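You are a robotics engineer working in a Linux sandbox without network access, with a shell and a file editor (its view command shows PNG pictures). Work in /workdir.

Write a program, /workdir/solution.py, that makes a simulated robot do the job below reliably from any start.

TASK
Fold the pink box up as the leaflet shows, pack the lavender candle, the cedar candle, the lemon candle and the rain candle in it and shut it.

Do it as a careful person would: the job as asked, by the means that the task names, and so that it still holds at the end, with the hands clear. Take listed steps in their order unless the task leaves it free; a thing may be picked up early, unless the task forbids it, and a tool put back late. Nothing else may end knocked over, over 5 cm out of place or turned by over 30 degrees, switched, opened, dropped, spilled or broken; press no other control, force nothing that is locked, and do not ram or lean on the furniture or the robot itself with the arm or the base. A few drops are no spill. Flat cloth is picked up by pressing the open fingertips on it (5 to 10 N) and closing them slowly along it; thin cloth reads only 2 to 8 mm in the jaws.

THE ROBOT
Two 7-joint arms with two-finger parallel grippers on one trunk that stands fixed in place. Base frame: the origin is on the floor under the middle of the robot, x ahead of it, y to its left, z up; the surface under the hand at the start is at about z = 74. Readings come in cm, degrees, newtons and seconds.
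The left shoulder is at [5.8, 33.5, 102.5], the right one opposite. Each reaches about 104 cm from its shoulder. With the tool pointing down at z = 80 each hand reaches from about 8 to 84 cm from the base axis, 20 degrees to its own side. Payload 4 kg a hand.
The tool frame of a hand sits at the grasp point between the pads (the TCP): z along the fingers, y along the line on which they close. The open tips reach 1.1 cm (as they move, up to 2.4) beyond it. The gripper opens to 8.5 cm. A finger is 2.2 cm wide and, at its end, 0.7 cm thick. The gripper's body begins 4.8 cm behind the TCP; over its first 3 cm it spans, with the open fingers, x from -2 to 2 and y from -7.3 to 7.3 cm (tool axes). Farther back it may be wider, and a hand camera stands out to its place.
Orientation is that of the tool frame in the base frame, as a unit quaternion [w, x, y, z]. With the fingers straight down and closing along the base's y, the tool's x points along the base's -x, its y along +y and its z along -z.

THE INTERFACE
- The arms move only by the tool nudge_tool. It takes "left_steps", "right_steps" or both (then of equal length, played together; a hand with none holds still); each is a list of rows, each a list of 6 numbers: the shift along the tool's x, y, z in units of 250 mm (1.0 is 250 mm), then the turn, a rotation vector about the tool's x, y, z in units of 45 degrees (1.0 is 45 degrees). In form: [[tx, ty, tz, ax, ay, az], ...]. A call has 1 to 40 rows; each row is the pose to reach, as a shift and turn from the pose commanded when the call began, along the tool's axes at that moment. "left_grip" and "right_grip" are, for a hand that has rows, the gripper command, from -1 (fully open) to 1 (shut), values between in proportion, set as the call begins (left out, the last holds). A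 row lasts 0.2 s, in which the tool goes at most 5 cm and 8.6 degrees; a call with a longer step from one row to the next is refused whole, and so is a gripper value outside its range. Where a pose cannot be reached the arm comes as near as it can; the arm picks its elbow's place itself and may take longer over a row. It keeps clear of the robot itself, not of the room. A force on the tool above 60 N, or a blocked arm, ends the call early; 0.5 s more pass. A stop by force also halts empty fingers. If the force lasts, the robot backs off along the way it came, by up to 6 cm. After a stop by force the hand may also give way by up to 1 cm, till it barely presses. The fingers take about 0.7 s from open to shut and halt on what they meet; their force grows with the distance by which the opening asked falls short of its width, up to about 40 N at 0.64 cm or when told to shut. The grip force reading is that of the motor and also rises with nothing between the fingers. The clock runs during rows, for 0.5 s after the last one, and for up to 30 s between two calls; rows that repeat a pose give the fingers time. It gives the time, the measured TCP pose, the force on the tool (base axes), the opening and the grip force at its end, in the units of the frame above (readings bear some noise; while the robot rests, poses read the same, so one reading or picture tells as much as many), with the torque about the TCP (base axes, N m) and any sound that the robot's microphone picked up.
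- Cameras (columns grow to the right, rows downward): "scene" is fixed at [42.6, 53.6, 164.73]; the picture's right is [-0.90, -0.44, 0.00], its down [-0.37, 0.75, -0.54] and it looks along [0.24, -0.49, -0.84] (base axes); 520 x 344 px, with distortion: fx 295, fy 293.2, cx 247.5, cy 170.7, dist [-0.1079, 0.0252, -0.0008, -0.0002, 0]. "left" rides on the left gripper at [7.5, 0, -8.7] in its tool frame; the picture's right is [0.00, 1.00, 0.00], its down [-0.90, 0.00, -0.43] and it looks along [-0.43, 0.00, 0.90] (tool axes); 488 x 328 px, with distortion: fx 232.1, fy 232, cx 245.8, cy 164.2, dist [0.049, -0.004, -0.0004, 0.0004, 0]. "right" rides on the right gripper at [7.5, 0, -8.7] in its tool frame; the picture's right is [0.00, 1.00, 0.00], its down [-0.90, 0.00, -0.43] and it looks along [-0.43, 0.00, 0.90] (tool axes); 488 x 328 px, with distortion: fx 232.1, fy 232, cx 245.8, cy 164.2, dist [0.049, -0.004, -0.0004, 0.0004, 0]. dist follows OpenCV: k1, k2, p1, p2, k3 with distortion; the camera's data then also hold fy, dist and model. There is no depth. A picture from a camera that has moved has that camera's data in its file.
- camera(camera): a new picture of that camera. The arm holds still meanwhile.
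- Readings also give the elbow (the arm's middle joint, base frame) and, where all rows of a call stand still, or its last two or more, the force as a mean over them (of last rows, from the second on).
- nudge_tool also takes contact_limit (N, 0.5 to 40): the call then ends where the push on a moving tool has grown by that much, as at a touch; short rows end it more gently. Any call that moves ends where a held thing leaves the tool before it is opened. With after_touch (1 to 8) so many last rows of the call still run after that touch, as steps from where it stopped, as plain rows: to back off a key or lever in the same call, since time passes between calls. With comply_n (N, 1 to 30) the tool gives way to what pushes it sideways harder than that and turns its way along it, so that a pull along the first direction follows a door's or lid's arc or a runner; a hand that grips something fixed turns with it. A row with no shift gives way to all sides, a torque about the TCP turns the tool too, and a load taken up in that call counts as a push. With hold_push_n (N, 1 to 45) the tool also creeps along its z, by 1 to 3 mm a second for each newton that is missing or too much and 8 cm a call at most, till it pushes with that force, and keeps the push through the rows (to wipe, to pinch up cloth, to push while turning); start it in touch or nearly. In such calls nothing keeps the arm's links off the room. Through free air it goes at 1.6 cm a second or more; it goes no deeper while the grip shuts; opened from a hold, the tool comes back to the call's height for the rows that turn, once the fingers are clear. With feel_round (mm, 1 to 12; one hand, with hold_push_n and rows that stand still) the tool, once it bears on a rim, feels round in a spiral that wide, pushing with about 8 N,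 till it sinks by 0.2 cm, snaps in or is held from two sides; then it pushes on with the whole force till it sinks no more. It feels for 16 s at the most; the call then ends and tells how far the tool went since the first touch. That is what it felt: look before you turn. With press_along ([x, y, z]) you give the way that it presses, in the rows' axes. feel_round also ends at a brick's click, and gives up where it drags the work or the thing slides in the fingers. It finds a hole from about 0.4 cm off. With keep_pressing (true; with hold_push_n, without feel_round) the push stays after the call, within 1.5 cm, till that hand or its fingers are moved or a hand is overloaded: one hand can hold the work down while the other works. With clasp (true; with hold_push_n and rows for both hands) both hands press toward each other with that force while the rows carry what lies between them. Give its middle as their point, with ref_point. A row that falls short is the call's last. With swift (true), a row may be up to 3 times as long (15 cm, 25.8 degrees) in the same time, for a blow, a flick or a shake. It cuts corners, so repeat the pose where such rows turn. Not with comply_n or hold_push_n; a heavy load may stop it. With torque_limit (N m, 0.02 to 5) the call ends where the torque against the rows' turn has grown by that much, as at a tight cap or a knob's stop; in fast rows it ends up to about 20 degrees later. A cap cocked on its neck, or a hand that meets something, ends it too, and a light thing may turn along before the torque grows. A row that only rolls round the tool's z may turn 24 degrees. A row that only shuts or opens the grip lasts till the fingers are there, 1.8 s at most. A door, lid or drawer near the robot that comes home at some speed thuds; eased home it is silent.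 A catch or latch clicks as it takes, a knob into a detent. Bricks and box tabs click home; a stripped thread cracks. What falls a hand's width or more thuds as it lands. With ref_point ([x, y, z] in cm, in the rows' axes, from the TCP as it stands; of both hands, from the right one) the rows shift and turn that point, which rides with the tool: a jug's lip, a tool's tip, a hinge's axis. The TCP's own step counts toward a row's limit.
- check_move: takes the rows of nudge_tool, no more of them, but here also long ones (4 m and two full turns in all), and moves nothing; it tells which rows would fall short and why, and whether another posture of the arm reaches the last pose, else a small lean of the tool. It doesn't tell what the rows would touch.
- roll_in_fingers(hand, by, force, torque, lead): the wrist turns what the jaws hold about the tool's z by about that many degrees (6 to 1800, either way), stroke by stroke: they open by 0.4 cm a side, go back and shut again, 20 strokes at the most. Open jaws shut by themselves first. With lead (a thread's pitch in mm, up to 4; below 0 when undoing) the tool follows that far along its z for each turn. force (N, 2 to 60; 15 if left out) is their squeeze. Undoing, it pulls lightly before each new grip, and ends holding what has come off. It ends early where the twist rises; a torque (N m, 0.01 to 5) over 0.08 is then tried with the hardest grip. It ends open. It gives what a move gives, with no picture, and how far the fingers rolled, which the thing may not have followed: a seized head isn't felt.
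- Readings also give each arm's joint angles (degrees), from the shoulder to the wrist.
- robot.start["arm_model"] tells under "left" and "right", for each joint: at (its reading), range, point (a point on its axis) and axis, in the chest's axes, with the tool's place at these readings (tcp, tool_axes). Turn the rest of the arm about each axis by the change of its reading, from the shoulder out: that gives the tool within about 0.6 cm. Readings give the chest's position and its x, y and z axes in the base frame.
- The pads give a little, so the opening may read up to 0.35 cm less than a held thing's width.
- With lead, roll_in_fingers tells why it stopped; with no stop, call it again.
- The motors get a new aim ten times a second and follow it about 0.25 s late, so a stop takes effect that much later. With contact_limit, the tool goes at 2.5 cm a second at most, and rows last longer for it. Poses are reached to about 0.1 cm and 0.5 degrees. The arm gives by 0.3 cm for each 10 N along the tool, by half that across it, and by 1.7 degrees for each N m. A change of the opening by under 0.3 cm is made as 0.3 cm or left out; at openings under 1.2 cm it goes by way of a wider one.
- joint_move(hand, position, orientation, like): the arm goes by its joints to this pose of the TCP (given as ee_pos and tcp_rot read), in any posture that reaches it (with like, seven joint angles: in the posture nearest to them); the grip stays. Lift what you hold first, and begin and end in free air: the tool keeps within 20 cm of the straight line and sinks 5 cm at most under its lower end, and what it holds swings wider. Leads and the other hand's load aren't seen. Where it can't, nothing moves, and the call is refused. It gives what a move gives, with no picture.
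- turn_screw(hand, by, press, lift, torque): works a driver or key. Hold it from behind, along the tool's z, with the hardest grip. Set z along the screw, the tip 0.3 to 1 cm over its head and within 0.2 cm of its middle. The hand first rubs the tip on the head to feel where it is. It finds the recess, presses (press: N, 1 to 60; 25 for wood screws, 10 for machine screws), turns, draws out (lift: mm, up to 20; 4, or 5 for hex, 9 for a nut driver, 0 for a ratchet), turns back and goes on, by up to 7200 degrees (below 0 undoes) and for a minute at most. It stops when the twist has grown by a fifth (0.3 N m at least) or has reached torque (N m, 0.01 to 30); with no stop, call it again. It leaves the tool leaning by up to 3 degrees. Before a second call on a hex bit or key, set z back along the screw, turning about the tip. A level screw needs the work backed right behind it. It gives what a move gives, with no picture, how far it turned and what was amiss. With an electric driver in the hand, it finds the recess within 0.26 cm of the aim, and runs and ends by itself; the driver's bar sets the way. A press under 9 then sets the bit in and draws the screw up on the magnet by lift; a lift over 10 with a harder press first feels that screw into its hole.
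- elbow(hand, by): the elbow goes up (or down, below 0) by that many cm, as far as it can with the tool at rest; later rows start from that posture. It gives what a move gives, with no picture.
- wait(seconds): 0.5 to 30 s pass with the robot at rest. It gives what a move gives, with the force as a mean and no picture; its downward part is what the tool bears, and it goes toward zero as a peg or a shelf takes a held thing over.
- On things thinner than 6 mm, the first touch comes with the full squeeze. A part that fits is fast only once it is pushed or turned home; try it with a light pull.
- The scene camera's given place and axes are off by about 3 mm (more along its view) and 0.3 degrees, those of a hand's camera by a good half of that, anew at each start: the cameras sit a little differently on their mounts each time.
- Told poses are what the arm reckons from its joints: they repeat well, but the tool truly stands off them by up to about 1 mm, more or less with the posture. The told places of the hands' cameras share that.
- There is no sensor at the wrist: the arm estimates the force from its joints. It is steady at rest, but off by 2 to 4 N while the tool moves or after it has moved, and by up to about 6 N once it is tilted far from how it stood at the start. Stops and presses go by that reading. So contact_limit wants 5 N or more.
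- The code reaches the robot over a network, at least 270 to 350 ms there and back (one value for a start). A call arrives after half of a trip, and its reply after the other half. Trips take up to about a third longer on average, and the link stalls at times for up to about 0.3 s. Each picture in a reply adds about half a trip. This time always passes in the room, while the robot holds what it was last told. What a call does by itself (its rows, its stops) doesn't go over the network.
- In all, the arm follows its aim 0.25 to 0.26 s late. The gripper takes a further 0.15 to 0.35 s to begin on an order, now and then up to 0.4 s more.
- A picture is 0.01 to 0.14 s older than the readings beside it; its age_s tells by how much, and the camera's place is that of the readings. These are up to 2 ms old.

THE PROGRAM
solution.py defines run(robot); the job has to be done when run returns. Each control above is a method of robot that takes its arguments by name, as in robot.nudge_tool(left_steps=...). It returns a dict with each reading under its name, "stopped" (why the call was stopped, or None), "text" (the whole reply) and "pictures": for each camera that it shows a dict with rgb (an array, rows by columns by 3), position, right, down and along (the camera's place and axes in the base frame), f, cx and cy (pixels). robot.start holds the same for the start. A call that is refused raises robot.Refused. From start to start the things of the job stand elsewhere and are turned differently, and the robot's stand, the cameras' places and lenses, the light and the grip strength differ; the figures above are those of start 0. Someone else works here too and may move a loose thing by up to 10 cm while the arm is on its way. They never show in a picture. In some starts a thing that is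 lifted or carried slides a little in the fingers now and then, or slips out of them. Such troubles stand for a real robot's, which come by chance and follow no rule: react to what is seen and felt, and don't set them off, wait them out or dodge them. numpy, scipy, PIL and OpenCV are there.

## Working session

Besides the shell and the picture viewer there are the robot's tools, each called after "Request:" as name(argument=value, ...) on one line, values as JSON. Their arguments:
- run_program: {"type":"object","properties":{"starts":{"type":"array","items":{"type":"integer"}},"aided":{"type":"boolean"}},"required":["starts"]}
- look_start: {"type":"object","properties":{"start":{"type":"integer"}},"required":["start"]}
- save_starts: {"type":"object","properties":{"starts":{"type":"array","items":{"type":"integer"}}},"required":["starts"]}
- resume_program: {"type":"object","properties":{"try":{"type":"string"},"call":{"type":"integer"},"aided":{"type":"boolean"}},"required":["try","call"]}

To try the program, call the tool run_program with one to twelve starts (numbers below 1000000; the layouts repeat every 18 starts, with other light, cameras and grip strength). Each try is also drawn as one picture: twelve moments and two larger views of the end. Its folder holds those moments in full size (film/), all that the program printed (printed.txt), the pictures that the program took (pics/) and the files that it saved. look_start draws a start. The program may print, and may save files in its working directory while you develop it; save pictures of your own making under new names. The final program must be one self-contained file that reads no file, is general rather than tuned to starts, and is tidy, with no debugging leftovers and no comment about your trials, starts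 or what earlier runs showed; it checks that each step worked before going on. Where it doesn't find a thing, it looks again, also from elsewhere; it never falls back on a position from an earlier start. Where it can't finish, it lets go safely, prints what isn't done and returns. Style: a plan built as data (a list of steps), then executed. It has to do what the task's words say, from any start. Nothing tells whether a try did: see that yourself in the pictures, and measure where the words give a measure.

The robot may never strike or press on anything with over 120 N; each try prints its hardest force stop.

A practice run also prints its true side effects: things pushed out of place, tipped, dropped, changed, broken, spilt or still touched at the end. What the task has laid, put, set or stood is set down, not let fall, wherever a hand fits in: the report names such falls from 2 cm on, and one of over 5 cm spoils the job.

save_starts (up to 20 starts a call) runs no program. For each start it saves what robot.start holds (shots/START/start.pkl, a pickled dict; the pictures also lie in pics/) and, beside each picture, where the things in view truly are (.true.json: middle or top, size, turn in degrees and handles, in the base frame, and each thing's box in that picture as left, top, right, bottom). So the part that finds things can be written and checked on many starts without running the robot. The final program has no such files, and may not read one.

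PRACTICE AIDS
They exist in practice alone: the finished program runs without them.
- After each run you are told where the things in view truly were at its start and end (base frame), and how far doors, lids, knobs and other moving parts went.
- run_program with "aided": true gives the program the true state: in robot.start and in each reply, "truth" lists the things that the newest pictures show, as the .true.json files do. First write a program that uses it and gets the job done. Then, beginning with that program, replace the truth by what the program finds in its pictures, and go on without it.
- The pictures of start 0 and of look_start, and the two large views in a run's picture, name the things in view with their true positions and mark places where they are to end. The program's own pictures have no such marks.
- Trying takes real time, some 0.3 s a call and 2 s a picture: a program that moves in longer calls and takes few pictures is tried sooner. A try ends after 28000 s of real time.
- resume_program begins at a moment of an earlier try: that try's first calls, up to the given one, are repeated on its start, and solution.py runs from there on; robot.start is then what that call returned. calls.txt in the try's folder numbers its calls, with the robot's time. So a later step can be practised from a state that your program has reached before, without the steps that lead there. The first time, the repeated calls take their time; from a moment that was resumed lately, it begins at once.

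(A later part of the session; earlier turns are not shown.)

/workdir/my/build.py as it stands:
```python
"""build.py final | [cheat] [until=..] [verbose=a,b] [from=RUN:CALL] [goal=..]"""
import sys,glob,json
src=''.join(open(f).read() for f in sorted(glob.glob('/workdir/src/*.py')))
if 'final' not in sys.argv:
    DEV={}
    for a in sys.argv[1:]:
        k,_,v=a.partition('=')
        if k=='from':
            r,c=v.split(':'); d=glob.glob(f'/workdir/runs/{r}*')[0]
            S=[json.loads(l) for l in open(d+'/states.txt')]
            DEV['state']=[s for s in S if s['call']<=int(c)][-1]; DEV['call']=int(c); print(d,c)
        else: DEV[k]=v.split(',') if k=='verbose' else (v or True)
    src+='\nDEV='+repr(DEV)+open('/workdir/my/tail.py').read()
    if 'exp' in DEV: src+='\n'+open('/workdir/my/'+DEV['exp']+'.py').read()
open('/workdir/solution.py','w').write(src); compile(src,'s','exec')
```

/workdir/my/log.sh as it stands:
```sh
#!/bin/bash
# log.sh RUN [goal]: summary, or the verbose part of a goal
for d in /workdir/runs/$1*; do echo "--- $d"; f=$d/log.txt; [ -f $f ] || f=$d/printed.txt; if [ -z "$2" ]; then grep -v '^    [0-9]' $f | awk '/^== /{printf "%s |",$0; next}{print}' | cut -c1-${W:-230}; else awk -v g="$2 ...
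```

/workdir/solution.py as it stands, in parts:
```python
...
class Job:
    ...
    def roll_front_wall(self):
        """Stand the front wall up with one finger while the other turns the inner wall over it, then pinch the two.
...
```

Request:
run_program(starts=[0,2,4,5,7,8,10,12], aided=true)

```text
start 0: the program ran to its end; ended at 484 s after 222 calls; force stops 0; side effects: none; picture: runs/040_start0/film.png
truly, at the start (base frame, cm): pink box middle [66.9, 6.4, 74.1], turned -179.0 degrees; lavender candle middle [66.6, 41.9, 75.7], turned 0.0 degrees; pink box inside top [66.9, 6.3, 74.3], turned -179.0 degrees; cedar candle middle [58.1, 38.6, 75.7], turned -152.0 degrees; lemon candle middle [62.7, -34.8, 75.7], turned -153.0 degrees; rain candle middle [74.3, -32.1, 75.7], turned 71.0 degrees; pink box right lid wing middle [57.5, -15.9, 74.1], turned to 0.0 degrees (shut 90.0, open 0.0); pink box right front ear middle [56.1, 17.6, 74.1], turned to -0.0 degrees (shut 90.0, open 0.0); pink box right back ear middle [56.3, -4.8, 74.1], turned to 0.0 degrees (shut 90.0, open 0.0); pink box lid middle [67.2, -15.5, 74.1], turned to 0.0 degrees (shut 90.0, open 0.0); pink box lid flap middle [67.3, -25.7, 74.1], turned to 0.0 degrees (shut 90.0, open 0.0); pink box inner wall middle [66.7, 23.4, 74.1], turned to -0.0 degrees (shut 90.0, open 0.0); pink box back wall middle [67.0, -4.8, 74.1], turned to -0.0 degrees (shut 90.0, open 0.0); pink box wall top middle [66.8, 20.6, 74.1], turned to -0.0 degrees (shut 90.0, open 0.0); pink box front wall middle [66.8, 17.7, 74.1], turned to -0.0 degrees (shut 90.0, open 0.0); pink box right side middle [56.2, 6.3, 74.1], turned to -0.0 degrees (shut 90.0, open 0.0)
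truly, at the end (base frame, cm): pink box middle [53.1, -0.6, 74.2], turned 179.0 degrees; lavender candle middle [66.6, 41.9, 75.7], turned 0.0 degrees; pink box inside top [53.1, -0.8, 74.3], turned 179.0 degrees; cedar candle middle [58.1, 38.6, 75.7], turned -152.0 degrees; lemon candle middle [60.5, -42.5, 75.7], turned -153.0 degrees; pink box inner wall middle [53.3, 8.9, 79.9], turned to 68.3 degrees (shut 90.0, open 0.0); pink box wall top middle [53.3, 11.2, 78.6], turned to 35.0 degrees (shut 90.0, open 0.0); pink box left front ear middle [59.0, 7.8, 77.2], turned to 87.8 degrees (shut 90.0, open 0.0); pink box front wall middle [53.3, 9.6, 76.2], turned to 52.6 degrees (shut 90.0, open 0.0); pink box right front ear middle [47.8, 7.9, 77.0], turned to 88.5 degrees (shut 90.0, open 0.0); pink box right back ear middle [47.4, -8.9, 77.0], turned to 89.4 degrees (shut 90.0, open 0.0); pink box left side middle [61.8, -0.7, 76.7], turned to 79.0 degrees (shut 90.0, open 0.0); pink box lid middle [52.8, -22.5, 74.1], turned to 0.0 degrees (shut 90.0, open 0.0); pink box right lid wing middle [43.1, -22.7, 74.1], turned to -0.0 degrees (shut 90.0, open 0.0); pink box left back ear middle [58.8, -9.1, 77.2], turned to 87.4 degrees (shut 90.0, open 0.0); pink box back wall middle [53.0, -11.8, 74.2], turned to -0.0 degrees (shut 90.0, open 0.0)
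truly, parts that move: pink box right lid wing turns from 90 (shut) to 0 (open) degrees: 0 at the start, 0 to 0 on the way, -0 at the end; pink box right front ear turns from 90 (shut) to 0 (open) degrees: -0 at the start, -70.6 to 166.9 on the way, 88.5 at the end; pink box right back ear turns from 90 (shut) to 0 (open) degrees: 0 at the start, -70.6 to 167 on the way, 89.4 at the end; pink box lid turns from 90 (shut) to 0 (open) degrees: 0 at the start, -0.2 to 0 on the way, 0 at the end; pink box lid flap turns from 90 (shut) to 0 (open) degrees: 0 at the start, 0 to 0.1 on the way, 0.1 at the end; pink box inner wall turns from 90 (shut) to 0 (open) degrees: -0 at the start, -0 to 118.9 on the way, 68.3 at the end; pink box back wall turns from 90 (shut) to 0 (open) degrees: -0 at the start, -0 to 12.1 on the way, -0 at the end; pink box wall top turns from 90 (shut) to 0 (open) degrees: -0 at the start, -0.1 to 76 on the way, 35 at the end
Stopped at: roll the front wall over the ears. Not done: roll the front wall over the ears

start 2: the program ran to its end; ended at 513 s after 240 calls; force stops 0; side effects: none; picture: runs/040_start2/film.png
truly, at the start (base frame, cm): pink box middle [65.8, 8.0, 74.1], turned 178.0 degrees; lavender candle middle [60.5, 39.2, 75.7], turned -101.0 degrees; pink box inside top [65.8, 7.8, 74.3], turned 178.0 degrees; cedar candle middle [71.0, 46.7, 75.7], turned 2.0 degrees; lemon candle middle [68.3, -36.7, 75.7], turned 93.0 degrees; rain candle middle [79.5, -35.6, 75.7], turned 77.0 degrees; pink box right front ear middle [55.5, 19.6, 74.1], turned to -0.0 degrees (shut 90.0, open 0.0); pink box inner wall middle [66.4, 24.9, 74.1], turned to -0.0 degrees (shut 90.0, open 0.0); pink box wall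 top middle [66.3, 22.1, 74.1], turned to -0.0 degrees (shut 90.0, open 0.0); pink box front wall middle [66.2, 19.2, 74.1], turned to -0.0 degrees (shut 90.0, open 0.0); pink box right lid wing middle [55.4, -13.9, 74.1], turned to 0.0 degrees (shut 90.0, open 0.0); pink box right side middle [55.1, 8.3, 74.1], turned to -0.0 degrees (shut 90.0, open 0.0); pink box right back ear middle [54.8, -2.8, 74.1], turned to 0.0 degrees (shut 90.0, open 0.0); pink box lid middle [65.1, -13.9, 74.1], turned to 0.0 degrees (shut 90.0, open 0.0); pink box lid flap middle [64.8, -24.2, 74.1], turned to 0.0 degrees (shut 90.0, open 0.0); pink box back wall middle [65.5, -3.2, 74.1], turned to -0.0 degrees (shut 90.0, open 0.0)
truly, at the end (base frame, cm): pink box middle [57.9, 0.1, 74.2], turned 180.0 degrees; lavender candle middle [60.5, 39.2, 75.7], turned -101.0 degrees; pink box inside top [57.9, -0.1, 74.3], turned 180.0 degrees; cedar candle middle [71.0, 46.7, 75.7], turned 2.0 degrees; lemon candle middle [64.1, -44.1, 75.7], turned 93.0 degrees; rain candle middle [76.1, -42.6, 75.7], turned 77.0 degrees; pink box inner wall middle [58.0, 9.6, 80.1], turned to 58.6 degrees (shut 90.0, open 0.0); pink box wall top middle [58.0, 11.8, 78.6], turned to 41.0 degrees (shut 90.0, open 0.0); pink box left front ear middle [63.8, 8.5, 77.2], turned to 87.2 degrees (shut 90.0, open 0.0); pink box front wall middle [58.0, 10.3, 76.2], turned to 52.7 degrees (shut 90.0, open 0.0); pink box right front ear middle [52.4, 8.6, 77.0], turned to 87.8 degrees (shut 90.0, open 0.0); pink box left side middle [66.6, 0.1, 76.7], turned to 78.2 degrees (shut 90.0, open 0.0); pink box right back ear middle [52.3, -8.2, 77.0], turned to 89.0 degrees (shut 90.0, open 0.0); pink box lid middle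 [57.8, -21.8, 74.1], turned to 0.0 degrees (shut 90.0, open 0.0); pink box right lid wing middle [48.2, -22.1, 74.2], turned to 0.0 degrees (shut 90.0, open 0.0); pink box left back ear middle [63.8, -8.3, 77.2], turned to 88.9 degrees (shut 90.0, open 0.0)
truly, parts that move: pink box right front ear turns from 90 (shut) to 0 (open) degrees: -0 at the start, -57.2 to 168.4 on the way, 87.8 at the end; pink box inner wall turns from 90 (shut) to 0 (open) degrees: -0 at the start, -0 to 110.4 on the way, 58.6 at the end; pink box wall top turns from 90 (shut) to 0 (open) degrees: -0 at the start, -0 to 83.8 on the way, 41 at the end; pink box front wall turns from 90 (shut) to 0 (open) degrees: -0 at the start, -0 to 92.1 on the way, 52.7 at the end; pink box right lid wing turns from 90 (shut) to 0 (open) degrees: 0 at the start, 0 to 0 on the way, 0 at the end; pink box right side turns from 90 (shut) to 0 (open) degrees: -0 at the start, -0 to 155.3 on the way, 82.9 at the end; pink box right back ear turns from 90 (shut) to 0 (open) degrees: 0 at the start, -57.2 to 167.1 on the way, 89 at the end; pink box lid turns from 90 (shut) to 0 (open) degrees: 0 at the start, -0.2 to 0 on the way, 0 at the end
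Stopped at: roll the front wall over the ears. Not done: roll the front wall over the ears

start 4: the program ran to its end; ended at 526 s after 255 calls; force stops 0; side effects: none; picture: runs/040_start4/film.png
truly, at the start (base frame, cm): pink box middle [66.2, 3.5, 74.2], turned -172.0 degrees; lavender candle middle [53.6, 21.9, 75.7], turned 134.0 degrees; pink box inside top [66.2, 3.4, 74.3], turned -172.0 degrees; cedar candle middle [54.4, 31.2, 75.7], turned 59.0 degrees; lemon candle middle [51.6, -37.6, 75.7], turned 8.0 degrees; rain candle middle [72.6, -42.1, 75.7], turned 3.0 degrees; pink box right lid wing middle [59.6, -19.8, 74.1], turned to 0.0 degrees (shut 90.0, open 0.0); pink box right back ear middle [57.1, -9.0, 74.2], turned to 0.0 degrees (shut 90.0, open 0.0); pink box lid middle [69.2, -18.2, 74.1], turned to 0.0 degrees (shut 90.0, open 0.0); pink box right front ear middle [54.1, 13.2, 74.2], turned to 0.0 degrees (shut 90.0, open 0.0); pink box lid flap middle [70.5, -28.3, 74.2], turned to 0.0 degrees (shut 90.0, open 0.0); pink box back wall middle [67.7, -7.6, 74.2], turned to -0.0 degrees (shut 90.0, open 0.0); pink box right side middle [55.6, 2.1, 74.2], turned to 0.0 degrees (shut 90.0, open 0.0); pink box front wall middle [64.7, 14.7, 74.1], turned to -0.0 degrees (shut 90.0, open 0.0); pink box wall top middle [64.3, 17.5, 74.1], turned to 0.0 degrees (shut 90.0, open 0.0); pink box inner wall middle [63.9, 20.3, 74.1], turned to 0.0 degrees (shut 90.0, open 0.0)
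truly, at the end (base frame, cm): pink box middle [52.8, 0.9, 74.2], turned -180.0 degrees; lavender candle middle [65.0, 30.5, 75.7], turned 134.0 degrees; pink box inside top [52.8, 0.8, 74.3], turned -180.0 degrees; lemon candle middle [58.9, -42.5, 75.7], turned 8.0 degrees; rain candle middle [72.6, -42.1, 75.7], turned 3.0 degrees; pink box inner wall middle [52.8, 10.3, 79.9], turned to 59.8 degrees (shut 90.0, open 0.0); pink box wall top middle [52.7, 12.7, 78.5], turned to 43.7 degrees (shut 90.0, open 0.0); pink box left front ear middle [58.6, 9.5, 77.2], turned to 86.3 degrees (shut 90.0, open 0.0); pink box front wall middle [52.8, 11.1, 76.2], turned to 52.4 degrees (shut 90.0, open 0.0); pink box right front ear middle [47.2, 9.3, 77.0], turned to 88.1 degrees (shut 90.0, open 0.0); pink box left side middle [61.5, 1.0, 76.7], turned to 78.4 degrees (shut 90.0, open 0.0); pink box right back ear middle [47.2, -7.4, 77.0], turned to 90.8 degrees (shut 90.0, open 0.0); pink box lid middle [52.9, -21.0, 74.1], turned to 0.0 degrees (shut 90.0, open 0.0); pink box right lid wing middle [43.2, -21.4, 74.1], turned to -0.0 degrees (shut 90.0, open 0.0); pink box left back ear middle [58.7, -7.4, 77.2], turned to 89.5 degrees (shut 90.0, open 0.0); pink box back wall middle [52.8, -10.3, 74.1], turned to -0.0 degrees (shut 90.0, open 0.0)
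truly, parts that move: pink box right lid wing turns from 90 (shut) to 0 (open) degrees: 0 at the start, 0 to 0 on the way, -0 at the end; pink box right back ear turns from 90 (shut) to 0 (open) degrees: 0 at the start, -59.1 to 166.4 on the way, 90.8 at the end; pink box lid turns from 90 (shut) to 0 (open) degrees: 0 at the start, -0.2 to 0 on the way, 0 at the end; pink box right front ear turns from 90 (shut) to 0 (open) degrees: 0 at the start, -59.1 to 167.2 on the way, 88.1 at the end; pink box lid flap turns from 90 (shut) to 0 (open) degrees: 0 at the start, 0 to 0 on the way, 0 at the end; pink box back wall turns from 90 (shut) to 0 (open) degrees: -0 at the start, -0.1 to 12 on the way, -0 at the end; pink box right side turns from 90 (shut) to 0 (open) degrees: 0 at the start, 0 to 155.9 on the way, 82.9 at the end; pink box front wall turns from 90 (shut) to 0 (open) degrees: -0 at the start, -0.1 to 91.9 on the way, 52.4 at the end
Stopped at: roll the front wall over the ears. Not done: roll the front wall over the ears

start 5: the program ran to its end; ended at 518 s after 243 calls; force stops 0; side effects: none; picture: runs/040_start5/film.png
truly, at the start (base frame, cm): pink box middle [67.7, 6.4, 74.1], turned 170.0 degrees; lavender candle middle [59.4, 33.2, 75.7], turned -179.0 degrees; pink box inside top [67.7, 6.2, 74.3], turned 170.0 degrees; cedar candle middle [72.8, 36.8, 75.7], turned 10.0 degrees; lemon candle middle [60.3, -31.0, 75.7], turned 118.0 degrees; rain candle middle [66.3, -42.3, 75.7], turned 75.0 degrees; pink box right front ear middle [59.2, 19.4, 74.1], turned to -0.0 degrees (shut 90.0, open 0.0); pink box right side middle [57.2, 8.3, 74.1], turned to -0.0 degrees (shut 90.0, open 0.0); pink box wall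 top middle [70.3, 20.3, 74.1], turned to -0.0 degrees (shut 90.0, open 0.0); pink box inner wall middle [70.8, 23.1, 74.1], turned to -0.0 degrees (shut 90.0, open 0.0); pink box front wall middle [69.7, 17.5, 74.1], turned to -0.0 degrees (shut 90.0, open 0.0); pink box right lid wing middle [54.2, -13.8, 74.1], turned to 0.0 degrees (shut 90.0, open 0.0); pink box right back ear middle [55.2, -2.7, 74.1], turned to 0.0 degrees (shut 90.0, open 0.0); pink box lid flap middle [62.0, -25.2, 74.1], turned to 0.0 degrees (shut 90.0, open 0.0); pink box lid middle [63.8, -15.2, 74.1], turned to 0.0 degrees (shut 90.0, open 0.0); pink box left front ear middle [80.3, 15.6, 74.1], turned to -0.0 degrees (shut 90.0, open 0.0)
truly, at the end (base frame, cm): pink box middle [57.6, 0.2, 74.2], turned -179.0 degrees; lavender candle middle [62.5, 41.0, 75.7], turned -179.0 degrees; pink box inside top [57.6, 0.0, 74.3], turned -179.0 degrees; lemon candle middle [74.4, -48.5, 75.7], turned 117.0 degrees; rain candle middle [66.3, -42.3, 75.7], turned 75.0 degrees; pink box inner wall middle [57.5, 9.5, 79.8], turned to 59.7 degrees (shut 90.0, open 0.0); pink box wall top middle [57.4, 11.9, 78.6], turned to 45.6 degrees (shut 90.0, open 0.0); pink box left front ear middle [63.3, 8.8, 77.2], turned to 86.6 degrees (shut 90.0, open 0.0); pink box front wall middle [57.4, 10.4, 76.2], turned to 52.8 degrees (shut 90.0, open 0.0); pink box right front ear middle [52.0, 8.5, 77.0], turned to 88.7 degrees (shut 90.0, open 0.0); pink box left side middle [66.3, 0.3, 76.7], turned to 78.2 degrees (shut 90.0, open 0.0); pink box right back ear middle [52.1, -8.3, 77.0], turned to 87.7 degrees (shut 90.0, open 0.0); pink box lid middle [57.9, -21.7, 74.2], turned to -0.0 degrees (shut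 90.0, open 0.0); pink box right lid wing middle [48.3, -22.2, 74.2], turned to 0.0 degrees (shut 90.0, open 0.0); pink box left back ear middle [63.6, -8.1, 77.2], turned to 88.9 degrees (shut 90.0, open 0.0); pink box right side middle [49.2, 0.1, 76.7], turned to 83.8 degrees (shut 90.0, open 0.0)
truly, parts that move: pink box right front ear turns from 90 (shut) to 0 (open) degrees: -0 at the start, -66.8 to 167.6 on the way, 88.7 at the end; pink box right side turns from 90 (shut) to 0 (open) degrees: -0 at the start, -0 to 157.8 on the way, 83.8 at the end; pink box wall top turns from 90 (shut) to 0 (open) degrees: -0 at the start, -0 to 88.3 on the way, 45.6 at the end; pink box inner wall turns from 90 (shut) to 0 (open) degrees: -0 at the start, -0 to 109.7 on the way, 59.7 at the end; pink box front wall turns from 90 (shut) to 0 (open) degrees: -0 at the start, -0 to 92.1 on the way, 52.8 at the end; pink box right lid wing turns from 90 (shut) to 0 (open) degrees: 0 at the start, 0 to 0 on the way, 0 at the end; pink box right back ear turns from 90 (shut) to 0 (open) degrees: 0 at the start, -66.8 to 166.2 on the way, 87.7 at the end; pink box lid flap turns from 90 (shut) to 0 (open) degrees: 0 at the start, 0 to 0.4 on the way, 0.4 at the end
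Stopped at: roll the front wall over the ears. Not done: roll the front wall over the ears

start 7: the program ran to its end; ended at 576 s after 260 calls; force stops 0; side effects: none; picture: runs/040_start7/film.png
truly, at the start (base frame, cm): pink box middle [65.5, 11.1, 74.1], turned 177.0 degrees; lavender candle middle [55.8, 34.4, 75.7], turned 112.0 degrees; pink box inside top [65.5, 10.9, 74.3], turned 177.0 degrees; cedar candle middle [61.7, 48.0, 75.7], turned -95.0 degrees; lemon candle middle [77.0, -25.0, 75.7], turned -106.0 degrees; pink box right front ear middle [55.4, 22.9, 74.1], turned to -0.0 degrees (shut 90.0, open 0.0); pink box right side middle [54.8, 11.7, 74.1], turned to -0.0 degrees (shut 90.0, open 0.0); pink box front wall middle [66.1, 22.3, 74.1], turned to -0.0 degrees (shut 90.0, open 0.0); pink box wall top middle [66.3, 25.2, 74.1], turned to -0.0 degrees (shut 90.0, open 0.0); pink box inner wall middle [66.4, 28.0, 74.1], turned to -0.0 degrees (shut 90.0, open 0.0); pink box right back ear middle [54.2, 0.5, 74.1], turned to 0.0 degrees (shut 90.0, open 0.0); pink box left front ear middle [76.8, 21.7, 74.1], turned to -0.0 degrees (shut 90.0, open 0.0); pink box back wall middle [64.9, -0.1, 74.1], turned to -0.0 degrees (shut 90.0, open 0.0); pink box left side middle [76.2, 10.5, 74.1], turned to -0.0 degrees (shut 90.0, open 0.0); pink box right lid wing middle [54.6, -10.6, 74.1], turned to 0.0 degrees (shut 90.0, open 0.0); pink box left back ear middle [75.6, -0.7, 74.1], turned to 0.0 degrees (shut 90.0, open 0.0)
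truly, at the end (base frame, cm): pink box middle [52.6, 0.7, 74.2], turned 179.0 degrees; lavender candle middle [63.5, 38.0, 75.7], turned 113.0 degrees; pink box inside top [52.6, 0.5, 74.3], turned 179.0 degrees; cedar candle middle [61.7, 48.0, 75.7], turned -95.0 degrees; lemon candle middle [74.1, -46.9, 75.7], turned -106.0 degrees; rain candle middle [63.4, -42.4, 75.7], turned 93.0 degrees; pink box inner wall middle [52.8, 10.1, 80.0], turned to 59.6 degrees (shut 90.0, open 0.0); pink box wall top middle [52.8, 12.4, 78.6], turned to 42.4 degrees (shut 90.0, open 0.0); pink box left front ear middle [58.5, 9.1, 77.2], turned to 87.6 degrees (shut 90.0, open 0.0); pink box front wall middle [52.8, 10.9, 76.2], turned to 52.5 degrees (shut 90.0, open 0.0); pink box right front ear middle [47.2, 9.1, 77.0], turned to 88.9 degrees (shut 90.0, open 0.0); pink box left side middle [61.3, 0.6, 76.7], turned to 78.7 degrees (shut 90.0, open 0.0); pink box right back ear middle [46.9, -7.7, 77.0], turned to 87.5 degrees (shut 90.0, open 0.0); pink box lid middle [52.4, -21.2, 74.1], turned to -0.0 degrees (shut 90.0, open 0.0); pink box right lid wing middle [42.7, -21.4, 74.1], turned to -0.0 degrees (shut 90.0, open 0.0); pink box left back ear middle [58.4, -7.8, 77.2], turned to 89.0 degrees (shut 90.0, open 0.0)
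truly, parts that move: pink box right front ear turns from 90 (shut) to 0 (open) degrees: -0 at the start, -60.6 to 167.9 on the way, 88.9 at the end; pink box right side turns from 90 (shut) to 0 (open) degrees: -0 at the start, -0 to 156.2 on the way, 83.3 at the end; pink box front wall turns from 90 (shut) to 0 (open) degrees: -0 at the start, -0 to 92 on the way, 52.5 at the end; pink box wall top turns from 90 (shut) to 0 (open) degrees: -0 at the start, -0.1 to 81.9 on the way, 42.4 at the end; pink box inner wall turns from 90 (shut) to 0 (open) degrees: -0 at the start, -0 to 110.2 on the way, 59.6 at the end; pink box right back ear turns from 90 (shut) to 0 (open) degrees: 0 at the start, -60.5 to 167.9 on the way, 87.5 at the end; pink box left front ear turns from 90 (shut) to 0 (open) degrees: -0 at the start, -24 to 166 on the way, 87.6 at the end; pink box back wall turns from 90 (shut) to 0 (open) degrees: -0 at the start, -0.1 to 14 on the way, -0 at the end
Stopped at: roll the front wall over the ears. Not done: roll the front wall over the ears

start 8: the program ran to its end; ended at 562 s after 271 calls; force stops 0; side effects: none; picture: runs/040_start8/film.png
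truly, at the start (base frame, cm): pink box middle [65.4, 14.7, 74.1], turned 168.0 degrees; lavender candle middle [70.8, 36.5, 75.7], turned 96.0 degrees; pink box inside top [65.3, 14.5, 74.3], turned 168.0 degrees; cedar candle middle [77.9, 44.9, 75.7], turned -177.0 degrees; lemon candle middle [71.7, -29.3, 75.7], turned -24.0 degrees; rain candle middle [60.4, -41.9, 75.7], turned -88.0 degrees; pink box lid flap middle [58.7, -16.8, 74.1], turned to 0.0 degrees (shut 90.0, open 0.0); pink box right lid wing middle [51.3, -5.1, 74.1], turned to 0.0 degrees (shut 90.0, open 0.0); pink box lid middle [60.8, -6.8, 74.1], turned to 0.0 degrees (shut 90.0, open 0.0); pink box right side middle [54.9, 16.9, 74.1], turned to -0.0 degrees (shut 90.0, open 0.0); pink box right front ear middle [57.2, 27.9, 74.1], turned to -0.0 degrees (shut 90.0, open 0.0); pink box left lid wing middle [70.2, -9.1, 74.1], turned to 0.0 degrees (shut 90.0, open 0.0); pink box right back ear middle [52.6, 6.0, 74.1], turned to 0.0 degrees (shut 90.0, open 0.0); pink box back wall middle [63.0, 3.7, 74.1], turned to -0.0 degrees (shut 90.0, open 0.0); pink box front wall middle [67.7, 25.7, 74.1], turned to -0.0 degrees (shut 90.0, open 0.0); pink box wall top middle [68.3, 28.5, 74.1], turned to -0.0 degrees (shut 90.0, open 0.0)
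truly, at the end (base frame, cm): pink box middle [58.0, 0.8, 74.1], turned 179.0 degrees; lavender candle middle [64.0, 42.5, 75.7], turned 96.0 degrees; pink box inside top [57.9, 0.7, 74.3], turned 179.0 degrees; cedar candle middle [77.9, 44.9, 75.7], turned -177.0 degrees; lemon candle middle [71.4, -42.6, 75.7], turned -22.0 degrees; rain candle middle [63.9, -48.4, 75.7], turned -87.0 degrees; pink box inner wall middle [58.1, 10.1, 79.5], turned to 63.0 degrees (shut 90.0, open 0.0); pink box wall top middle [58.2, 12.6, 78.5], turned to 48.9 degrees (shut 90.0, open 0.0); pink box left front ear middle [63.7, 9.3, 77.1], turned to 85.6 degrees (shut 90.0, open 0.0); pink box front wall middle [58.1, 11.1, 76.2], turned to 51.9 degrees (shut 90.0, open 0.0); pink box right front ear middle [52.6, 9.3, 77.0], turned to 88.3 degrees (shut 90.0, open 0.0); pink box left side middle [66.4, 0.7, 76.7], turned to 82.5 degrees (shut 90.0, open 0.0); pink box right back ear middle [52.3, -7.5, 77.0], turned to 88.0 degrees (shut 90.0, open 0.0); pink box lid middle [57.6, -21.1, 74.2], turned to -0.0 degrees (shut 90.0, open 0.0); pink box right lid wing middle [47.9, -21.3, 74.2], turned to 0.0 degrees (shut 90.0, open 0.0); pink box left back ear middle [63.5, -7.7, 77.0], turned to 87.0 degrees (shut 90.0, open 0.0)
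truly, parts that move: pink box lid flap turns from 90 (shut) to 0 (open) degrees: 0 at the start, 0 to 0.1 on the way, 0.1 at the end; pink box right lid wing turns from 90 (shut) to 0 (open) degrees: 0 at the start, 0 to 0 on the way, 0 at the end; pink box lid turns from 90 (shut) to 0 (open) degrees: 0 at the start, -0.2 to 0.1 on the way, -0 at the end; pink box right side turns from 90 (shut) to 0 (open) degrees: -0 at the start, -0 to 158.4 on the way, 84.5 at the end; pink box right front ear turns from 90 (shut) to 0 (open) degrees: -0 at the start, -69.4 to 169.3 on the way, 88.3 at the end; pink box left lid wing turns from 90 (shut) to 0 (open) degrees: 0 at the start, 0 to 1.4 on the way, 1.3 at the end; pink box right back ear turns from 90 (shut) to 0 (open) degrees: 0 at the start, -69.3 to 166.4 on the way, 88 at the end; pink box back wall turns from 90 (shut) to 0 (open) degrees: -0 at the start, -0.1 to 13.2 on the way, 0 at the end
Stopped at: roll the front wall over the ears. Not done: roll the front wall over the ears

start 10: the program ran to its end; ended at 515 s after 238 calls; force stops 0; side effects: none; picture: runs/040_start10/film.png
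truly, at the start (base frame, cm): pink box middle [64.6, -3.1, 74.1], turned -177.0 degrees; lavender candle middle [86.5, 25.5, 75.7], turned 28.0 degrees; pink box inside top [64.6, -3.3, 74.3], turned -177.0 degrees; cedar candle middle [58.1, 25.6, 75.7], turned -113.0 degrees; lemon candle middle [64.0, -40.7, 75.7], turned -112.0 degrees; rain candle middle [82.6, -47.8, 75.7], turned 115.0 degrees; pink box right lid wing middle [56.1, -25.9, 74.1], turned to 0.0 degrees (shut 90.0, open 0.0); pink box right back ear middle [54.5, -14.9, 74.1], turned to 0.0 degrees (shut 90.0, open 0.0); pink box lid middle [65.8, -25.0, 74.1], turned to 0.0 degrees (shut 90.0, open 0.0); pink box right front ear middle [53.4, 7.5, 74.1], turned to -0.0 degrees (shut 90.0, open 0.0); pink box back wall middle [65.2, -14.3, 74.1], turned to -0.0 degrees (shut 90.0, open 0.0); pink box lid flap middle [66.3, -35.3, 74.1], turned to 0.0 degrees (shut 90.0, open 0.0); pink box right side middle [53.9, -3.7, 74.1], turned to -0.0 degrees (shut 90.0, open 0.0); pink box inner wall middle [63.7, 13.8, 74.1], turned to -0.0 degrees (shut 90.0, open 0.0); pink box wall top middle [63.9, 11.0, 74.1], turned to -0.0 degrees (shut 90.0, open 0.0); pink box front wall middle [64.0, 8.1, 74.1], turned to -0.0 degrees (shut 90.0, open 0.0)
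truly, at the end (base frame, cm): pink box middle [58.1, -0.6, 74.2], turned -180.0 degrees; lavender candle middle [86.5, 25.5, 75.7], turned 28.0 degrees; pink box inside top [58.1, -0.8, 74.3], turned -180.0 degrees; cedar candle middle [70.0, 27.5, 75.7], turned -113.0 degrees; lemon candle middle [70.0, -46.9, 75.7], turned -113.0 degrees; rain candle middle [82.6, -47.8, 75.7], turned 115.0 degrees; pink box inner wall middle [58.0, 8.9, 80.1], turned to 58.8 degrees (shut 90.0, open 0.0); pink box wall top middle [58.0, 11.1, 78.6], turned to 40.5 degrees (shut 90.0, open 0.0); pink box left front ear middle [63.8, 7.8, 77.2], turned to 88.0 degrees (shut 90.0, open 0.0); pink box front wall middle [58.0, 9.6, 76.2], turned to 52.6 degrees (shut 90.0, open 0.0); pink box right front ear middle [52.5, 7.7, 77.0], turned to 88.6 degrees (shut 90.0, open 0.0); pink box left side middle [66.7, -0.6, 76.7], turned to 78.4 degrees (shut 90.0, open 0.0); pink box right back ear middle [52.5, -9.0, 77.0], turned to 89.2 degrees (shut 90.0, open 0.0); pink box lid middle [58.2, -22.5, 74.2], turned to -0.0 degrees (shut 90.0, open 0.0); pink box right lid wing middle [48.5, -22.9, 74.2], turned to 0.0 degrees (shut 90.0, open 0.0); pink box left back ear middle [64.0, -9.0, 77.2], turned to 89.0 degrees (shut 90.0, open 0.0)
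truly, parts that move: pink box right lid wing turns from 90 (shut) to 0 (open) degrees: 0 at the start, 0 to 0 on the way, 0 at the end; pink box right back ear turns from 90 (shut) to 0 (open) degrees: 0 at the start, -64.2 to 167.2 on the way, 89.2 at the end; pink box lid turns from 90 (shut) to 0 (open) degrees: 0 at the start, -0.2 to 0 on the way, -0 at the end; pink box right front ear turns from 90 (shut) to 0 (open) degrees: -0 at the start, -64.3 to 168.8 on the way, 88.6 at the end; pink box back wall turns from 90 (shut) to 0 (open) degrees: -0 at the start, -0 to 11.7 on the way, 0 at the end; pink box lid flap turns from 90 (shut) to 0 (open) degrees: 0 at the start, 0 to 0.1 on the way, 0.1 at the end; pink box right side turns from 90 (shut) to 0 (open) degrees: -0 at the start, -0 to 157.4 on the way, 83.4 at the end; pink box inner wall turns from 90 (shut) to 0 (open) degrees: -0 at the start, -0 to 110.6 on the way, 58.8 at the end
Stopped at: roll the front wall over the ears. Not done: roll the front wall over the ears

start 12: the program ran to its end; ended at 490 s after 227 calls; force stops 0; side effects: none; picture: runs/040_start12/film.png
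truly, at the start (base frame, cm): pink box middle [62.1, 6.8, 74.1], turned -174.0 degrees; lavender candle middle [56.4, 50.4, 75.7], turned 175.0 degrees; pink box inside top [62.1, 6.6, 74.3], turned -174.0 degrees; cedar candle middle [50.9, 40.4, 75.7], turned -89.0 degrees; lemon candle middle [53.9, -26.7, 75.7], turned 18.0 degrees; rain candle middle [87.0, -22.9, 75.7], turned 93.0 degrees; pink box right front ear middle [50.2, 16.8, 74.1], turned to -0.0 degrees (shut 90.0, open 0.0); pink box right lid wing middle [54.9, -16.4, 74.1], turned to 0.0 degrees (shut 90.0, open 0.0); pink box right back ear middle [52.7, -5.5, 74.1], turned to 0.0 degrees (shut 90.0, open 0.0); pink box inner wall middle [60.2, 23.7, 74.1], turned to -0.0 degrees (shut 90.0, open 0.0); pink box wall top middle [60.6, 20.8, 74.1], turned to -0.0 degrees (shut 90.0, open 0.0); pink box front wall middle [60.9, 18.0, 74.1], turned to -0.0 degrees (shut 90.0, open 0.0); pink box lid middle [64.5, -15.0, 74.1], turned to 0.0 degrees (shut 90.0, open 0.0); pink box right side middle [51.4, 5.6, 74.1], turned to 0.0 degrees (shut 90.0, open 0.0); pink box back wall middle [63.3, -4.4, 74.1], turned to -0.0 degrees (shut 90.0, open 0.0); pink box lid flap middle [65.6, -25.2, 74.1], turned to 0.0 degrees (shut 90.0, open 0.0)
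truly, at the end (base frame, cm): pink box middle [52.9, 0.6, 74.2], turned 180.0 degrees; lavender candle middle [56.4, 50.4, 75.7], turned 175.0 degrees; pink box inside top [52.9, 0.4, 74.3], turned 180.0 degrees; cedar candle middle [50.9, 40.4, 75.7], turned -89.0 degrees; lemon candle middle [59.0, -42.5, 75.7], turned 18.0 degrees; rain candle middle [87.0, -22.9, 75.7], turned 93.0 degrees; pink box inner wall middle [52.9, 10.2, 80.0], turned to 71.5 degrees (shut 90.0, open 0.0); pink box wall top middle [53.0, 12.4, 78.5], turned to 29.7 degrees (shut 90.0, open 0.0); pink box left front ear middle [58.7, 9.0, 77.2], turned to 88.2 degrees (shut 90.0, open 0.0); pink box front wall middle [52.9, 10.8, 76.2], turned to 52.3 degrees (shut 90.0, open 0.0); pink box right front ear middle [47.4, 9.0, 77.0], turned to 88.4 degrees (shut 90.0, open 0.0); pink box left side middle [61.5, 0.6, 76.7], turned to 79.1 degrees (shut 90.0, open 0.0); pink box right back ear middle [47.3, -7.8, 77.0], turned to 87.6 degrees (shut 90.0, open 0.0); pink box lid middle [52.8, -21.3, 74.1], turned to 0.0 degrees (shut 90.0, open 0.0); pink box right lid wing middle [43.1, -21.6, 74.2], turned to 0.0 degrees (shut 90.0, open 0.0); pink box left back ear middle [58.7, -7.9, 77.2], turned to 86.3 degrees (shut 90.0, open 0.0)
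truly, parts that move: pink box right front ear turns from 90 (shut) to 0 (open) degrees: -0 at the start, -68.2 to 169.8 on the way, 88.4 at the end; pink box right lid wing turns from 90 (shut) to 0 (open) degrees: 0 at the start, 0 to 0 on the way, 0 at the end; pink box right back ear turns from 90 (shut) to 0 (open) degrees: 0 at the start, -68.2 to 167.1 on the way, 87.6 at the end; pink box inner wall turns from 90 (shut) to 0 (open) degrees: -0 at the start, -0 to 121.1 on the way, 71.5 at the end; pink box wall top turns from 90 (shut) to 0 (open) degrees: -0 at the start, -0 to 68.2 on the way, 29.7 at the end; pink box front wall turns from 90 (shut) to 0 (open) degrees: -0 at the start, -0 to 91.3 on the way, 52.3 at the end; pink box lid turns from 90 (shut) to 0 (open) degrees: 0 at the start, -0.2 to 0.1 on the way, 0 at the end; pink box right side turns from 90 (shut) to 0 (open) degrees: 0 at the start, 0 to 158.5 on the way, 83.6 at the end
Stopped at: roll the front wall over the ears. Not done: roll the front wall over the ears
```

```bash
cd /workdir && for s in 0 2 8 12; do W=260 bash my/log.sh 040_start$s | grep -vE 'drag|move the|find the|^edge' | sed -e 's/look x1 //; s/cpu[0-9.]* //' | cut -c1-210; done
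```

```text
--- /workdir/runs/040_start0
  #13 t17 r0.87 E34 F2/3 (67.0 6.5 0.7) in 18.3/18.8 err(0.10 0.09 0.2)  
== 46 kink the far side |  #57 t114 r0.83 E26 F22/6 (52.9 0.8 -1.0) in 4.5/3.7 err(0.10 0.08 0.1) FS=22/21  !R4:7
== 57 fold up the near side |  #68 t142 r0.90 E32 F20/21 (53.2 0.7 0.4) in 4.6/4.9 err(0.08 0.06 0.1) NS=84/83 NFE=-34/-34 NBE=-35/-34  !R4:8
== 75 fold up the far side |  #85 t181 r0.95 E25 F20/19 (51.7 0.7 2.3) in 2.6/4.4 err(0.07 0.08 0.1) FS=78/78 FFE=-19/-18 FBE=-18/-18 
== 85 turn in the back ears |  #104 t230 r0.93 E32 F21/2 (51.7 0.7 2.5) in 2.7/4.5 err(0.07 0.04 0.1) NBE=90/90 FBE=88/88 
== 104 turn in the front ears |   >> 111 nudge_tool ['stopped in row 4 (left hand): the held thing left the tool']
   >> 118 nudge_tool ['stopped in row 4 (left hand): the held thing left the tool']
  #125 t283 r0.92 E25 F4/21 (51.8 0.7 2.8) in 2.7/4.8 err(0.08 0.05 0.2) NFE=94/94 FFE=95/94 
== 132 crease the inner wall |  #152 t339 r0.92 E52 F10/19 (52.7 0.6 -0.7) in 4.3/3.6 err(0.09 0.05 0.1) WT=41/37 IW=20/22 
== 152 lift the front wall |  #166 t366 r0.91 E50 F8/20 (52.7 0.6 -0.7) in 4.4/3.8 err(0.09 0.05 0.2) FW=35/33 
== 166 roll the front wall over the ears |  #185 t404 r0.89 E34 F5/20 (52.9 0.8 -0.7) in 4.5/3.9 err(0.13 0.09 0.0) FW=50/50 WT=75/40 IW=23/60 NS=85/84 NFE=94/89 FFE=95/88 
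== 185 roll the front wall over the ears |   >> 193 nudge_tool ['stopped in row 4 (left hand): the held thing left the tool']
   >> 197 nudge_tool ['stopped in row 2 (left hand): the held thing left the tool']
  #206 t448 r0.91 E33 F23/20 (53.0 0.9 -0.7) in 4.6/4.0 err(0.10 0.09 -0.0) FW=51/52 WT=54/36 IW=49/68 NFE=94/89 
== 206 roll the front wall over the ears |roll the front wall over the ears: the left hand fell short of its pose
   >> 215 nudge_tool ['stopped in row 5 (left hand): the held thing left the tool']
  #220 t478 r0.90 E32 F38/19 (53.2 -0.5 -0.9) in 4.9/4.2 err(0.10 0.11 0.0) FW=52/53 WT=54/35 IW=49/68 NFE=94/88 
Stopped at: roll the front wall over the ears. Not done: roll the front wall over the ears
--- /workdir/runs/040_start2
  #13 t17 r0.90 E37 F2/3 (65.7 8.0 -2.1) in 12.7/11.2 err(-0.08 0.06 -0.1)  
== 46 kink the far side |  #57 t106 r0.88 E28 F18/5 (57.6 0.1 0.4) in 4.1/4.5 err(-0.12 0.05 -0.3) FS=20/20  !R4:9
== 57 fold up the near side |  #68 t134 r0.93 E35 F18/15 (58.1 0.0 2.3) in 4.1/6.0 err(-0.13 0.02 -0.1) NS=83/82 NFE=-30/-31 NBE=-30/-31  !R4:9
== 75 fold up the far side |  #85 t172 r0.96 E27 F21/15 (56.2 0.2 3.8) in 1.9/4.9 err(-0.13 0.03 -0.1) FS=78/78 FFE=-16/-15 FBE=-15/-15 
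== 85 turn in the back ears |  #104 t222 r0.94 E34 F20/4 (56.2 0.1 3.9) in 1.9/5.0 err(-0.10 0.02 -0.1) NBE=90/89 FBE=89/89 
== 104 turn in the front ears |  #123 t268 r0.93 E28 F4/16 (56.3 0.1 4.0) in 2.0/5.2 err(-0.08 -0.02 -0.2) NFE=93/88 FFE=88/87 
== 130 crease the inner wall |  #150 t324 r0.94 E53 F5/15 (57.6 -0.0 -1.1) in 4.3/3.6 err(-0.08 0.02 -0.1) WT=39/41 IW=21/18 
== 150 lift the front wall |  #164 t353 r0.93 E52 F5/15 (57.6 -0.0 -1.0) in 4.3/3.7 err(-0.09 0.02 -0.3) FW=31/34 WT=42/41 IW=24/18 NFE=92/88 
== 164 roll the front wall over the ears |   >> 172 nudge_tool ['stopped in row 3 (left hand): the held thing left the tool']
  #184 t392 r0.93 E34 F7/16 (57.7 0.2 -1.1) in 4.5/3.7 err(-0.09 0.03 -0.1) FW=51/50 WT=54/42 IW=46/59 NS=84/83 
== 184 roll the front wall over the ears |   >> 203 nudge_tool ['stopped in row 7 (left hand): the held thing left the tool']
   >> 206 nudge_tool ['stopped in row 3 (left hand): the held thing left the tool']
  #211 t450 r0.92 E33 F20/17 (57.7 0.2 -0.7) in 4.4/4.0 err(-0.12 0.05 -0.2) FW=52/52 WT=75/41 IW=21/58 
== 211 roll the front wall over the ears |   >> 226 nudge_tool ['stopped in row 7 (left hand): the held thing left the tool']
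   >> 233 nudge_tool ['stopped in row 3 (left hand): the held thing left the tool']
  #238 t508 r0.93 E32 F14/16 (57.8 0.2 -0.4) in 4.5/4.3 err(-0.12 0.05 -0.2) FW=53/53 WT=54/41 IW=44/59 
Stopped at: roll the front wall over the ears. Not done: roll the front wall over the ears
--- /workdir/runs/040_start8
  #13 t18 r0.82 E32 F2/2 (65.4 14.8 -11.9) in 14.4/5.3 err(-0.01 0.16 0.1)  
  #39 t63 r0.83 E37 F2/1 (65.4 14.8 -11.9) in 14.4/5.3 err(-0.01 0.14 0.2)  lem~6.9
== 84 kink the far side |  #95 t175 r0.82 E24 F16/5 (57.9 0.6 1.4) in 4.1/5.2 err(-0.03 0.15 0.2) FS=22/20  !R4:8
== 102 fold up the near side |  #113 t214 r0.88 E28 F16/20 (57.5 0.5 2.7) in 3.5/5.5 err(-0.00 0.17 0.1) NS=85/84 NFE=-33/-33 NBE=-33/-33  !R4:9
== 120 fold up the far side |  #130 t250 r0.93 E22 F22/20 (56.7 0.6 2.6) in 2.7/4.6 err(0.00 0.12 0.2) FS=79/78 FFE=-18/-18 FBE=-17/-18 
== 130 turn in the back ears |  #149 t297 r0.90 E28 F16/2 (56.7 0.5 2.7) in 2.7/4.7 err(-0.00 0.10 -0.1) NBE=88/88 FBE=87/87 
== 149 turn in the front ears |  #168 t348 r0.89 E23 F5/20 (56.8 0.6 3.0) in 2.7/5.0 err(0.01 0.13 0.1) NFE=93/91 FFE=87/86 
== 175 crease the inner wall |  #194 t403 r0.90 E50 F6/14 (57.7 0.6 -0.9) in 4.5/3.7 err(0.04 0.15 0.1) WT=41/39 IW=20/20 
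== 194 lift the front wall |  #208 t432 r0.90 E50 F5/14 (57.7 0.6 -0.9) in 4.5/3.7 err(-0.00 0.15 -0.1) FW=30/33 WT=43/39 
== 208 roll the front wall over the ears |  #229 t473 r0.91 E36 F5/14 (57.8 0.7 -0.7) in 4.5/3.9 err(0.02 0.18 0.1) FW=52/51 WT=60/50 IW=50/62 NS=86/84 NFE=93/88 FS=83/82 
== 229 roll the front wall over the ears |   >> 237 nudge_tool ['stopped in row 4 (left hand): the held thing left the tool']
  #249 t515 r0.91 E35 F6/18 (57.9 0.9 -0.8) in 4.7/4.0 err(0.05 0.17 0.0) FW=52/52 WT=58/49 IW=53/63 NFE=92/88 
== 249 roll the front wall over the ears |   >> 259 nudge_tool ['stopped in row 4 (left hand): the held thing left the tool']
  #269 t556 r0.91 E34 F6/17 (58.0 1.0 -0.9) in 4.7/4.0 err(0.02 0.16 0.1) FW=53/52 WT=57/49 IW=54/63 NFE=92/88 
Stopped at: roll the front wall over the ears. Not done: roll the front wall over the ears
--- /workdir/runs/040_start12
  #5 t16 r0.85 E42 F2/2 (62.2 6.9 6.3) err(0.09 0.08 -0.0)   !L1:5
  #14 t27 r0.89 E39 F3/2 (62.1 6.8 6.2) in 12.3/17.1 err(0.02 0.04 -0.1)  
== 34 kink the far side |  #45 t99 r0.87 E31 F22/3 (52.4 0.4 1.8) in 3.5/4.9 err(-0.00 0.04 -0.1) FS=21/21  !R4:4
== 52 fold up the near side |  #63 t138 r0.92 E37 F20/17 (52.7 0.2 1.9) in 3.7/5.2 err(0.02 0.02 0.0) NS=83/83 NFE=-32/-33 NBE=-33/-33  !R4:6
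== 70 fold up the far side |  #80 t174 r0.96 E30 F22/19 (51.8 0.3 2.4) in 2.7/4.5 err(0.01 0.04 0.0) FS=79/78 FFE=-22/-21 FBE=-20/-21 
== 80 turn in the back ears |  #99 t222 r0.94 E36 F21/2 (51.8 0.3 2.5) in 2.7/4.6 err(0.03 0.03 0.1) NBE=88/88 FBE=86/86 
== 99 turn in the front ears |  #118 t274 r0.94 E30 F5/19 (51.9 0.4 2.8) in 2.7/4.9 err(0.02 0.03 -0.1) NFE=92/90 FFE=90/89 
== 125 crease the inner wall |  #146 t328 r0.94 E56 F6/18 (52.7 0.4 -1.0) in 4.4/3.6 err(0.04 0.01 0.1) WT=39/33 IW=22/27 
== 146 lift the front wall |  #161 t356 r0.94 E53 F5/19 (52.7 0.3 -0.9) in 4.4/3.7 err(-0.00 0.02 -0.2) FW=35/34 WT=37/33 IW=21/27 
== 161 roll the front wall over the ears |   >> 169 nudge_tool ['stopped in row 4 (left hand): the held thing left the tool']
   >> 171 nudge_tool ['stopped in row 4 (left hand): the held thing left the tool']
   >> 174 nudge_tool ['stopped in row 2 (left hand): the held thing left the tool']
  #183 t401 r0.93 E33 F7/20 (52.9 0.6 -0.7) in 4.5/3.9 err(0.04 0.06 -0.2) FW=50/51 WT=57/33 IW=45/69 NS=84/84 
== 183 roll the front wall over the ears |   >> 193 nudge_tool ['stopped in row 3 (left hand): the held thing left the tool']
   >> 194 nudge_tool ['stopped in row 4 (left hand): the held thing left the tool']
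  #204 t442 r0.93 E32 F21/19 (52.9 0.6 -0.6) in 4.5/4.0 err(0.03 0.06 -0.3) FW=51/52 WT=60/30 IW=40/71 
== 204 roll the front wall over the ears |   >> 212 nudge_tool ['stopped in row 4 (left hand): the held thing left the tool']
   >> 215 nudge_tool ['stopped in row 4 (left hand): the held thing left the tool']
  #225 t484 r0.93 E31 F22/18 (52.9 0.6 -0.4) in 4.5/4.1 err(0.03 0.05 -0.4) FW=50/52 WT=56/30 IW=45/72 
Stopped at: roll the front wall over the ears. Not done: roll the front wall over the ears
```

```bash
cd /workdir && python3 my/build.py from=040_start2:164 verbose=roll until=roll && sed -i "s/'tries', /'tries', /" solution.py && cat > my/x1.py <<'E'
def experiment(job):
    job.roll_front_wall()
E
python3 my/build.py from=040_start2:164 exp=x1
```

```text
/workdir/runs/040_start2 164
/workdir/runs/040_start2 164
```

Request:
resume_program(try="040_start2", call=164, aided=true)

```text
start 2: the program ran to its end; ended at 393 s after 19 calls; force stops 0; side effects: none; picture: runs/041_start2/film.png
truly, at the start (base frame, cm): pink box middle [65.8, 8.0, 74.1], turned 178.0 degrees; lavender candle middle [60.5, 39.2, 75.7], turned -101.0 degrees; pink box inside top [65.8, 7.8, 74.3], turned 178.0 degrees; cedar candle middle [71.0, 46.7, 75.7], turned 2.0 degrees; lemon candle middle [68.3, -36.7, 75.7], turned 93.0 degrees; rain candle middle [79.5, -35.6, 75.7], turned 77.0 degrees; pink box right front ear middle [55.5, 19.6, 74.1], turned to -0.0 degrees (shut 90.0, open 0.0); pink box inner wall middle [66.4, 24.9, 74.1], turned to -0.0 degrees (shut 90.0, open 0.0); pink box wall top middle [66.3, 22.1, 74.1], turned to -0.0 degrees (shut 90.0, open 0.0); pink box front wall middle [66.2, 19.2, 74.1], turned to -0.0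 degrees (shut 90.0, open 0.0); pink box right lid wing middle [55.4, -13.9, 74.1], turned to 0.0 degrees (shut 90.0, open 0.0); pink box right side middle [55.1, 8.3, 74.1], turned to -0.0 degrees (shut 90.0, open 0.0); pink box right back ear middle [54.8, -2.8, 74.1], turned to 0.0 degrees (shut 90.0, open 0.0); pink box lid middle [65.1, -13.9, 74.1], turned to 0.0 degrees (shut 90.0, open 0.0); pink box lid flap middle [64.8, -24.2, 74.1], turned to 0.0 degrees (shut 90.0, open 0.0); pink box back wall middle [65.5, -3.2, 74.1], turned to -0.0 degrees (shut 90.0, open 0.0)
truly, at the end (base frame, cm): pink box middle [57.8, 0.1, 74.2], turned 179.0 degrees; lavender candle middle [60.5, 39.2, 75.7], turned -101.0 degrees; pink box inside top [57.8, -0.1, 74.3], turned 179.0 degrees; cedar candle middle [71.0, 46.7, 75.7], turned 2.0 degrees; rain candle middle [76.1, -42.6, 75.7], turned 77.0 degrees; pink box inner wall middle [58.0, 9.6, 79.9], turned to 61.2 degrees (shut 90.0, open 0.0); pink box wall top middle [58.0, 11.9, 78.5], turned to 42.1 degrees (shut 90.0, open 0.0); pink box front wall middle [58.0, 10.3, 76.1], turned to 50.7 degrees (shut 90.0, open 0.0); pink box right back ear middle [52.1, -8.2, 77.0], turned to 89.1 degrees (shut 90.0, open 0.0); pink box right front ear middle [52.4, 8.6, 77.0], turned to 87.8 degrees (shut 90.0, open 0.0); pink box left back ear middle [63.6, -8.4, 77.2], turned to 89.0 degrees (shut 90.0, open 0.0); pink box left front ear middle [63.8, 8.4, 77.2], turned to 87.4 degrees (shut 90.0, open 0.0); pink box back wall middle [57.7, -11.2, 74.1], turned to -0.0 degrees (shut 90.0, open 0.0); pink box right side middle [49.4, 0.2, 76.7], turned to 82.9 degrees (shut 90.0, open 0.0); pink box left side middle [66.5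, -0.1, 76.7], turned to 78.2 degrees (shut 90.0, open 0.0); pink box lid middle [57.5, -21.9, 74.1], turned to -0.0 degrees (shut 90.0, open 0.0)
truly, parts that move: pink box right front ear turns from 90 (shut) to 0 (open) degrees: -0 at the start, -57.2 to 168.4 on the way, 87.8 at the end; pink box inner wall turns from 90 (shut) to 0 (open) degrees: -0 at the start, -0 to 110.2 on the way, 61.2 at the end; pink box wall top turns from 90 (shut) to 0 (open) degrees: -0 at the start, -0 to 83.8 on the way, 42.1 at the end; pink box front wall turns from 90 (shut) to 0 (open) degrees: -0 at the start, -0 to 90 on the way, 50.7 at the end; pink box right lid wing turns from 90 (shut) to 0 (open) degrees: 0 at the start, 0 to 0 on the way, 0 at the end; pink box right side turns from 90 (shut) to 0 (open) degrees: -0 at the start, -0 to 155.3 on the way, 82.9 at the end; pink box right back ear turns from 90 (shut) to 0 (open) degrees: 0 at the start, -57.2 to 167.1 on the way, 89.1 at the end; pink box lid turns from 90 (shut) to 0 (open) degrees: 0 at the start, -0.2 to 0 on the way, -0 at the end
```

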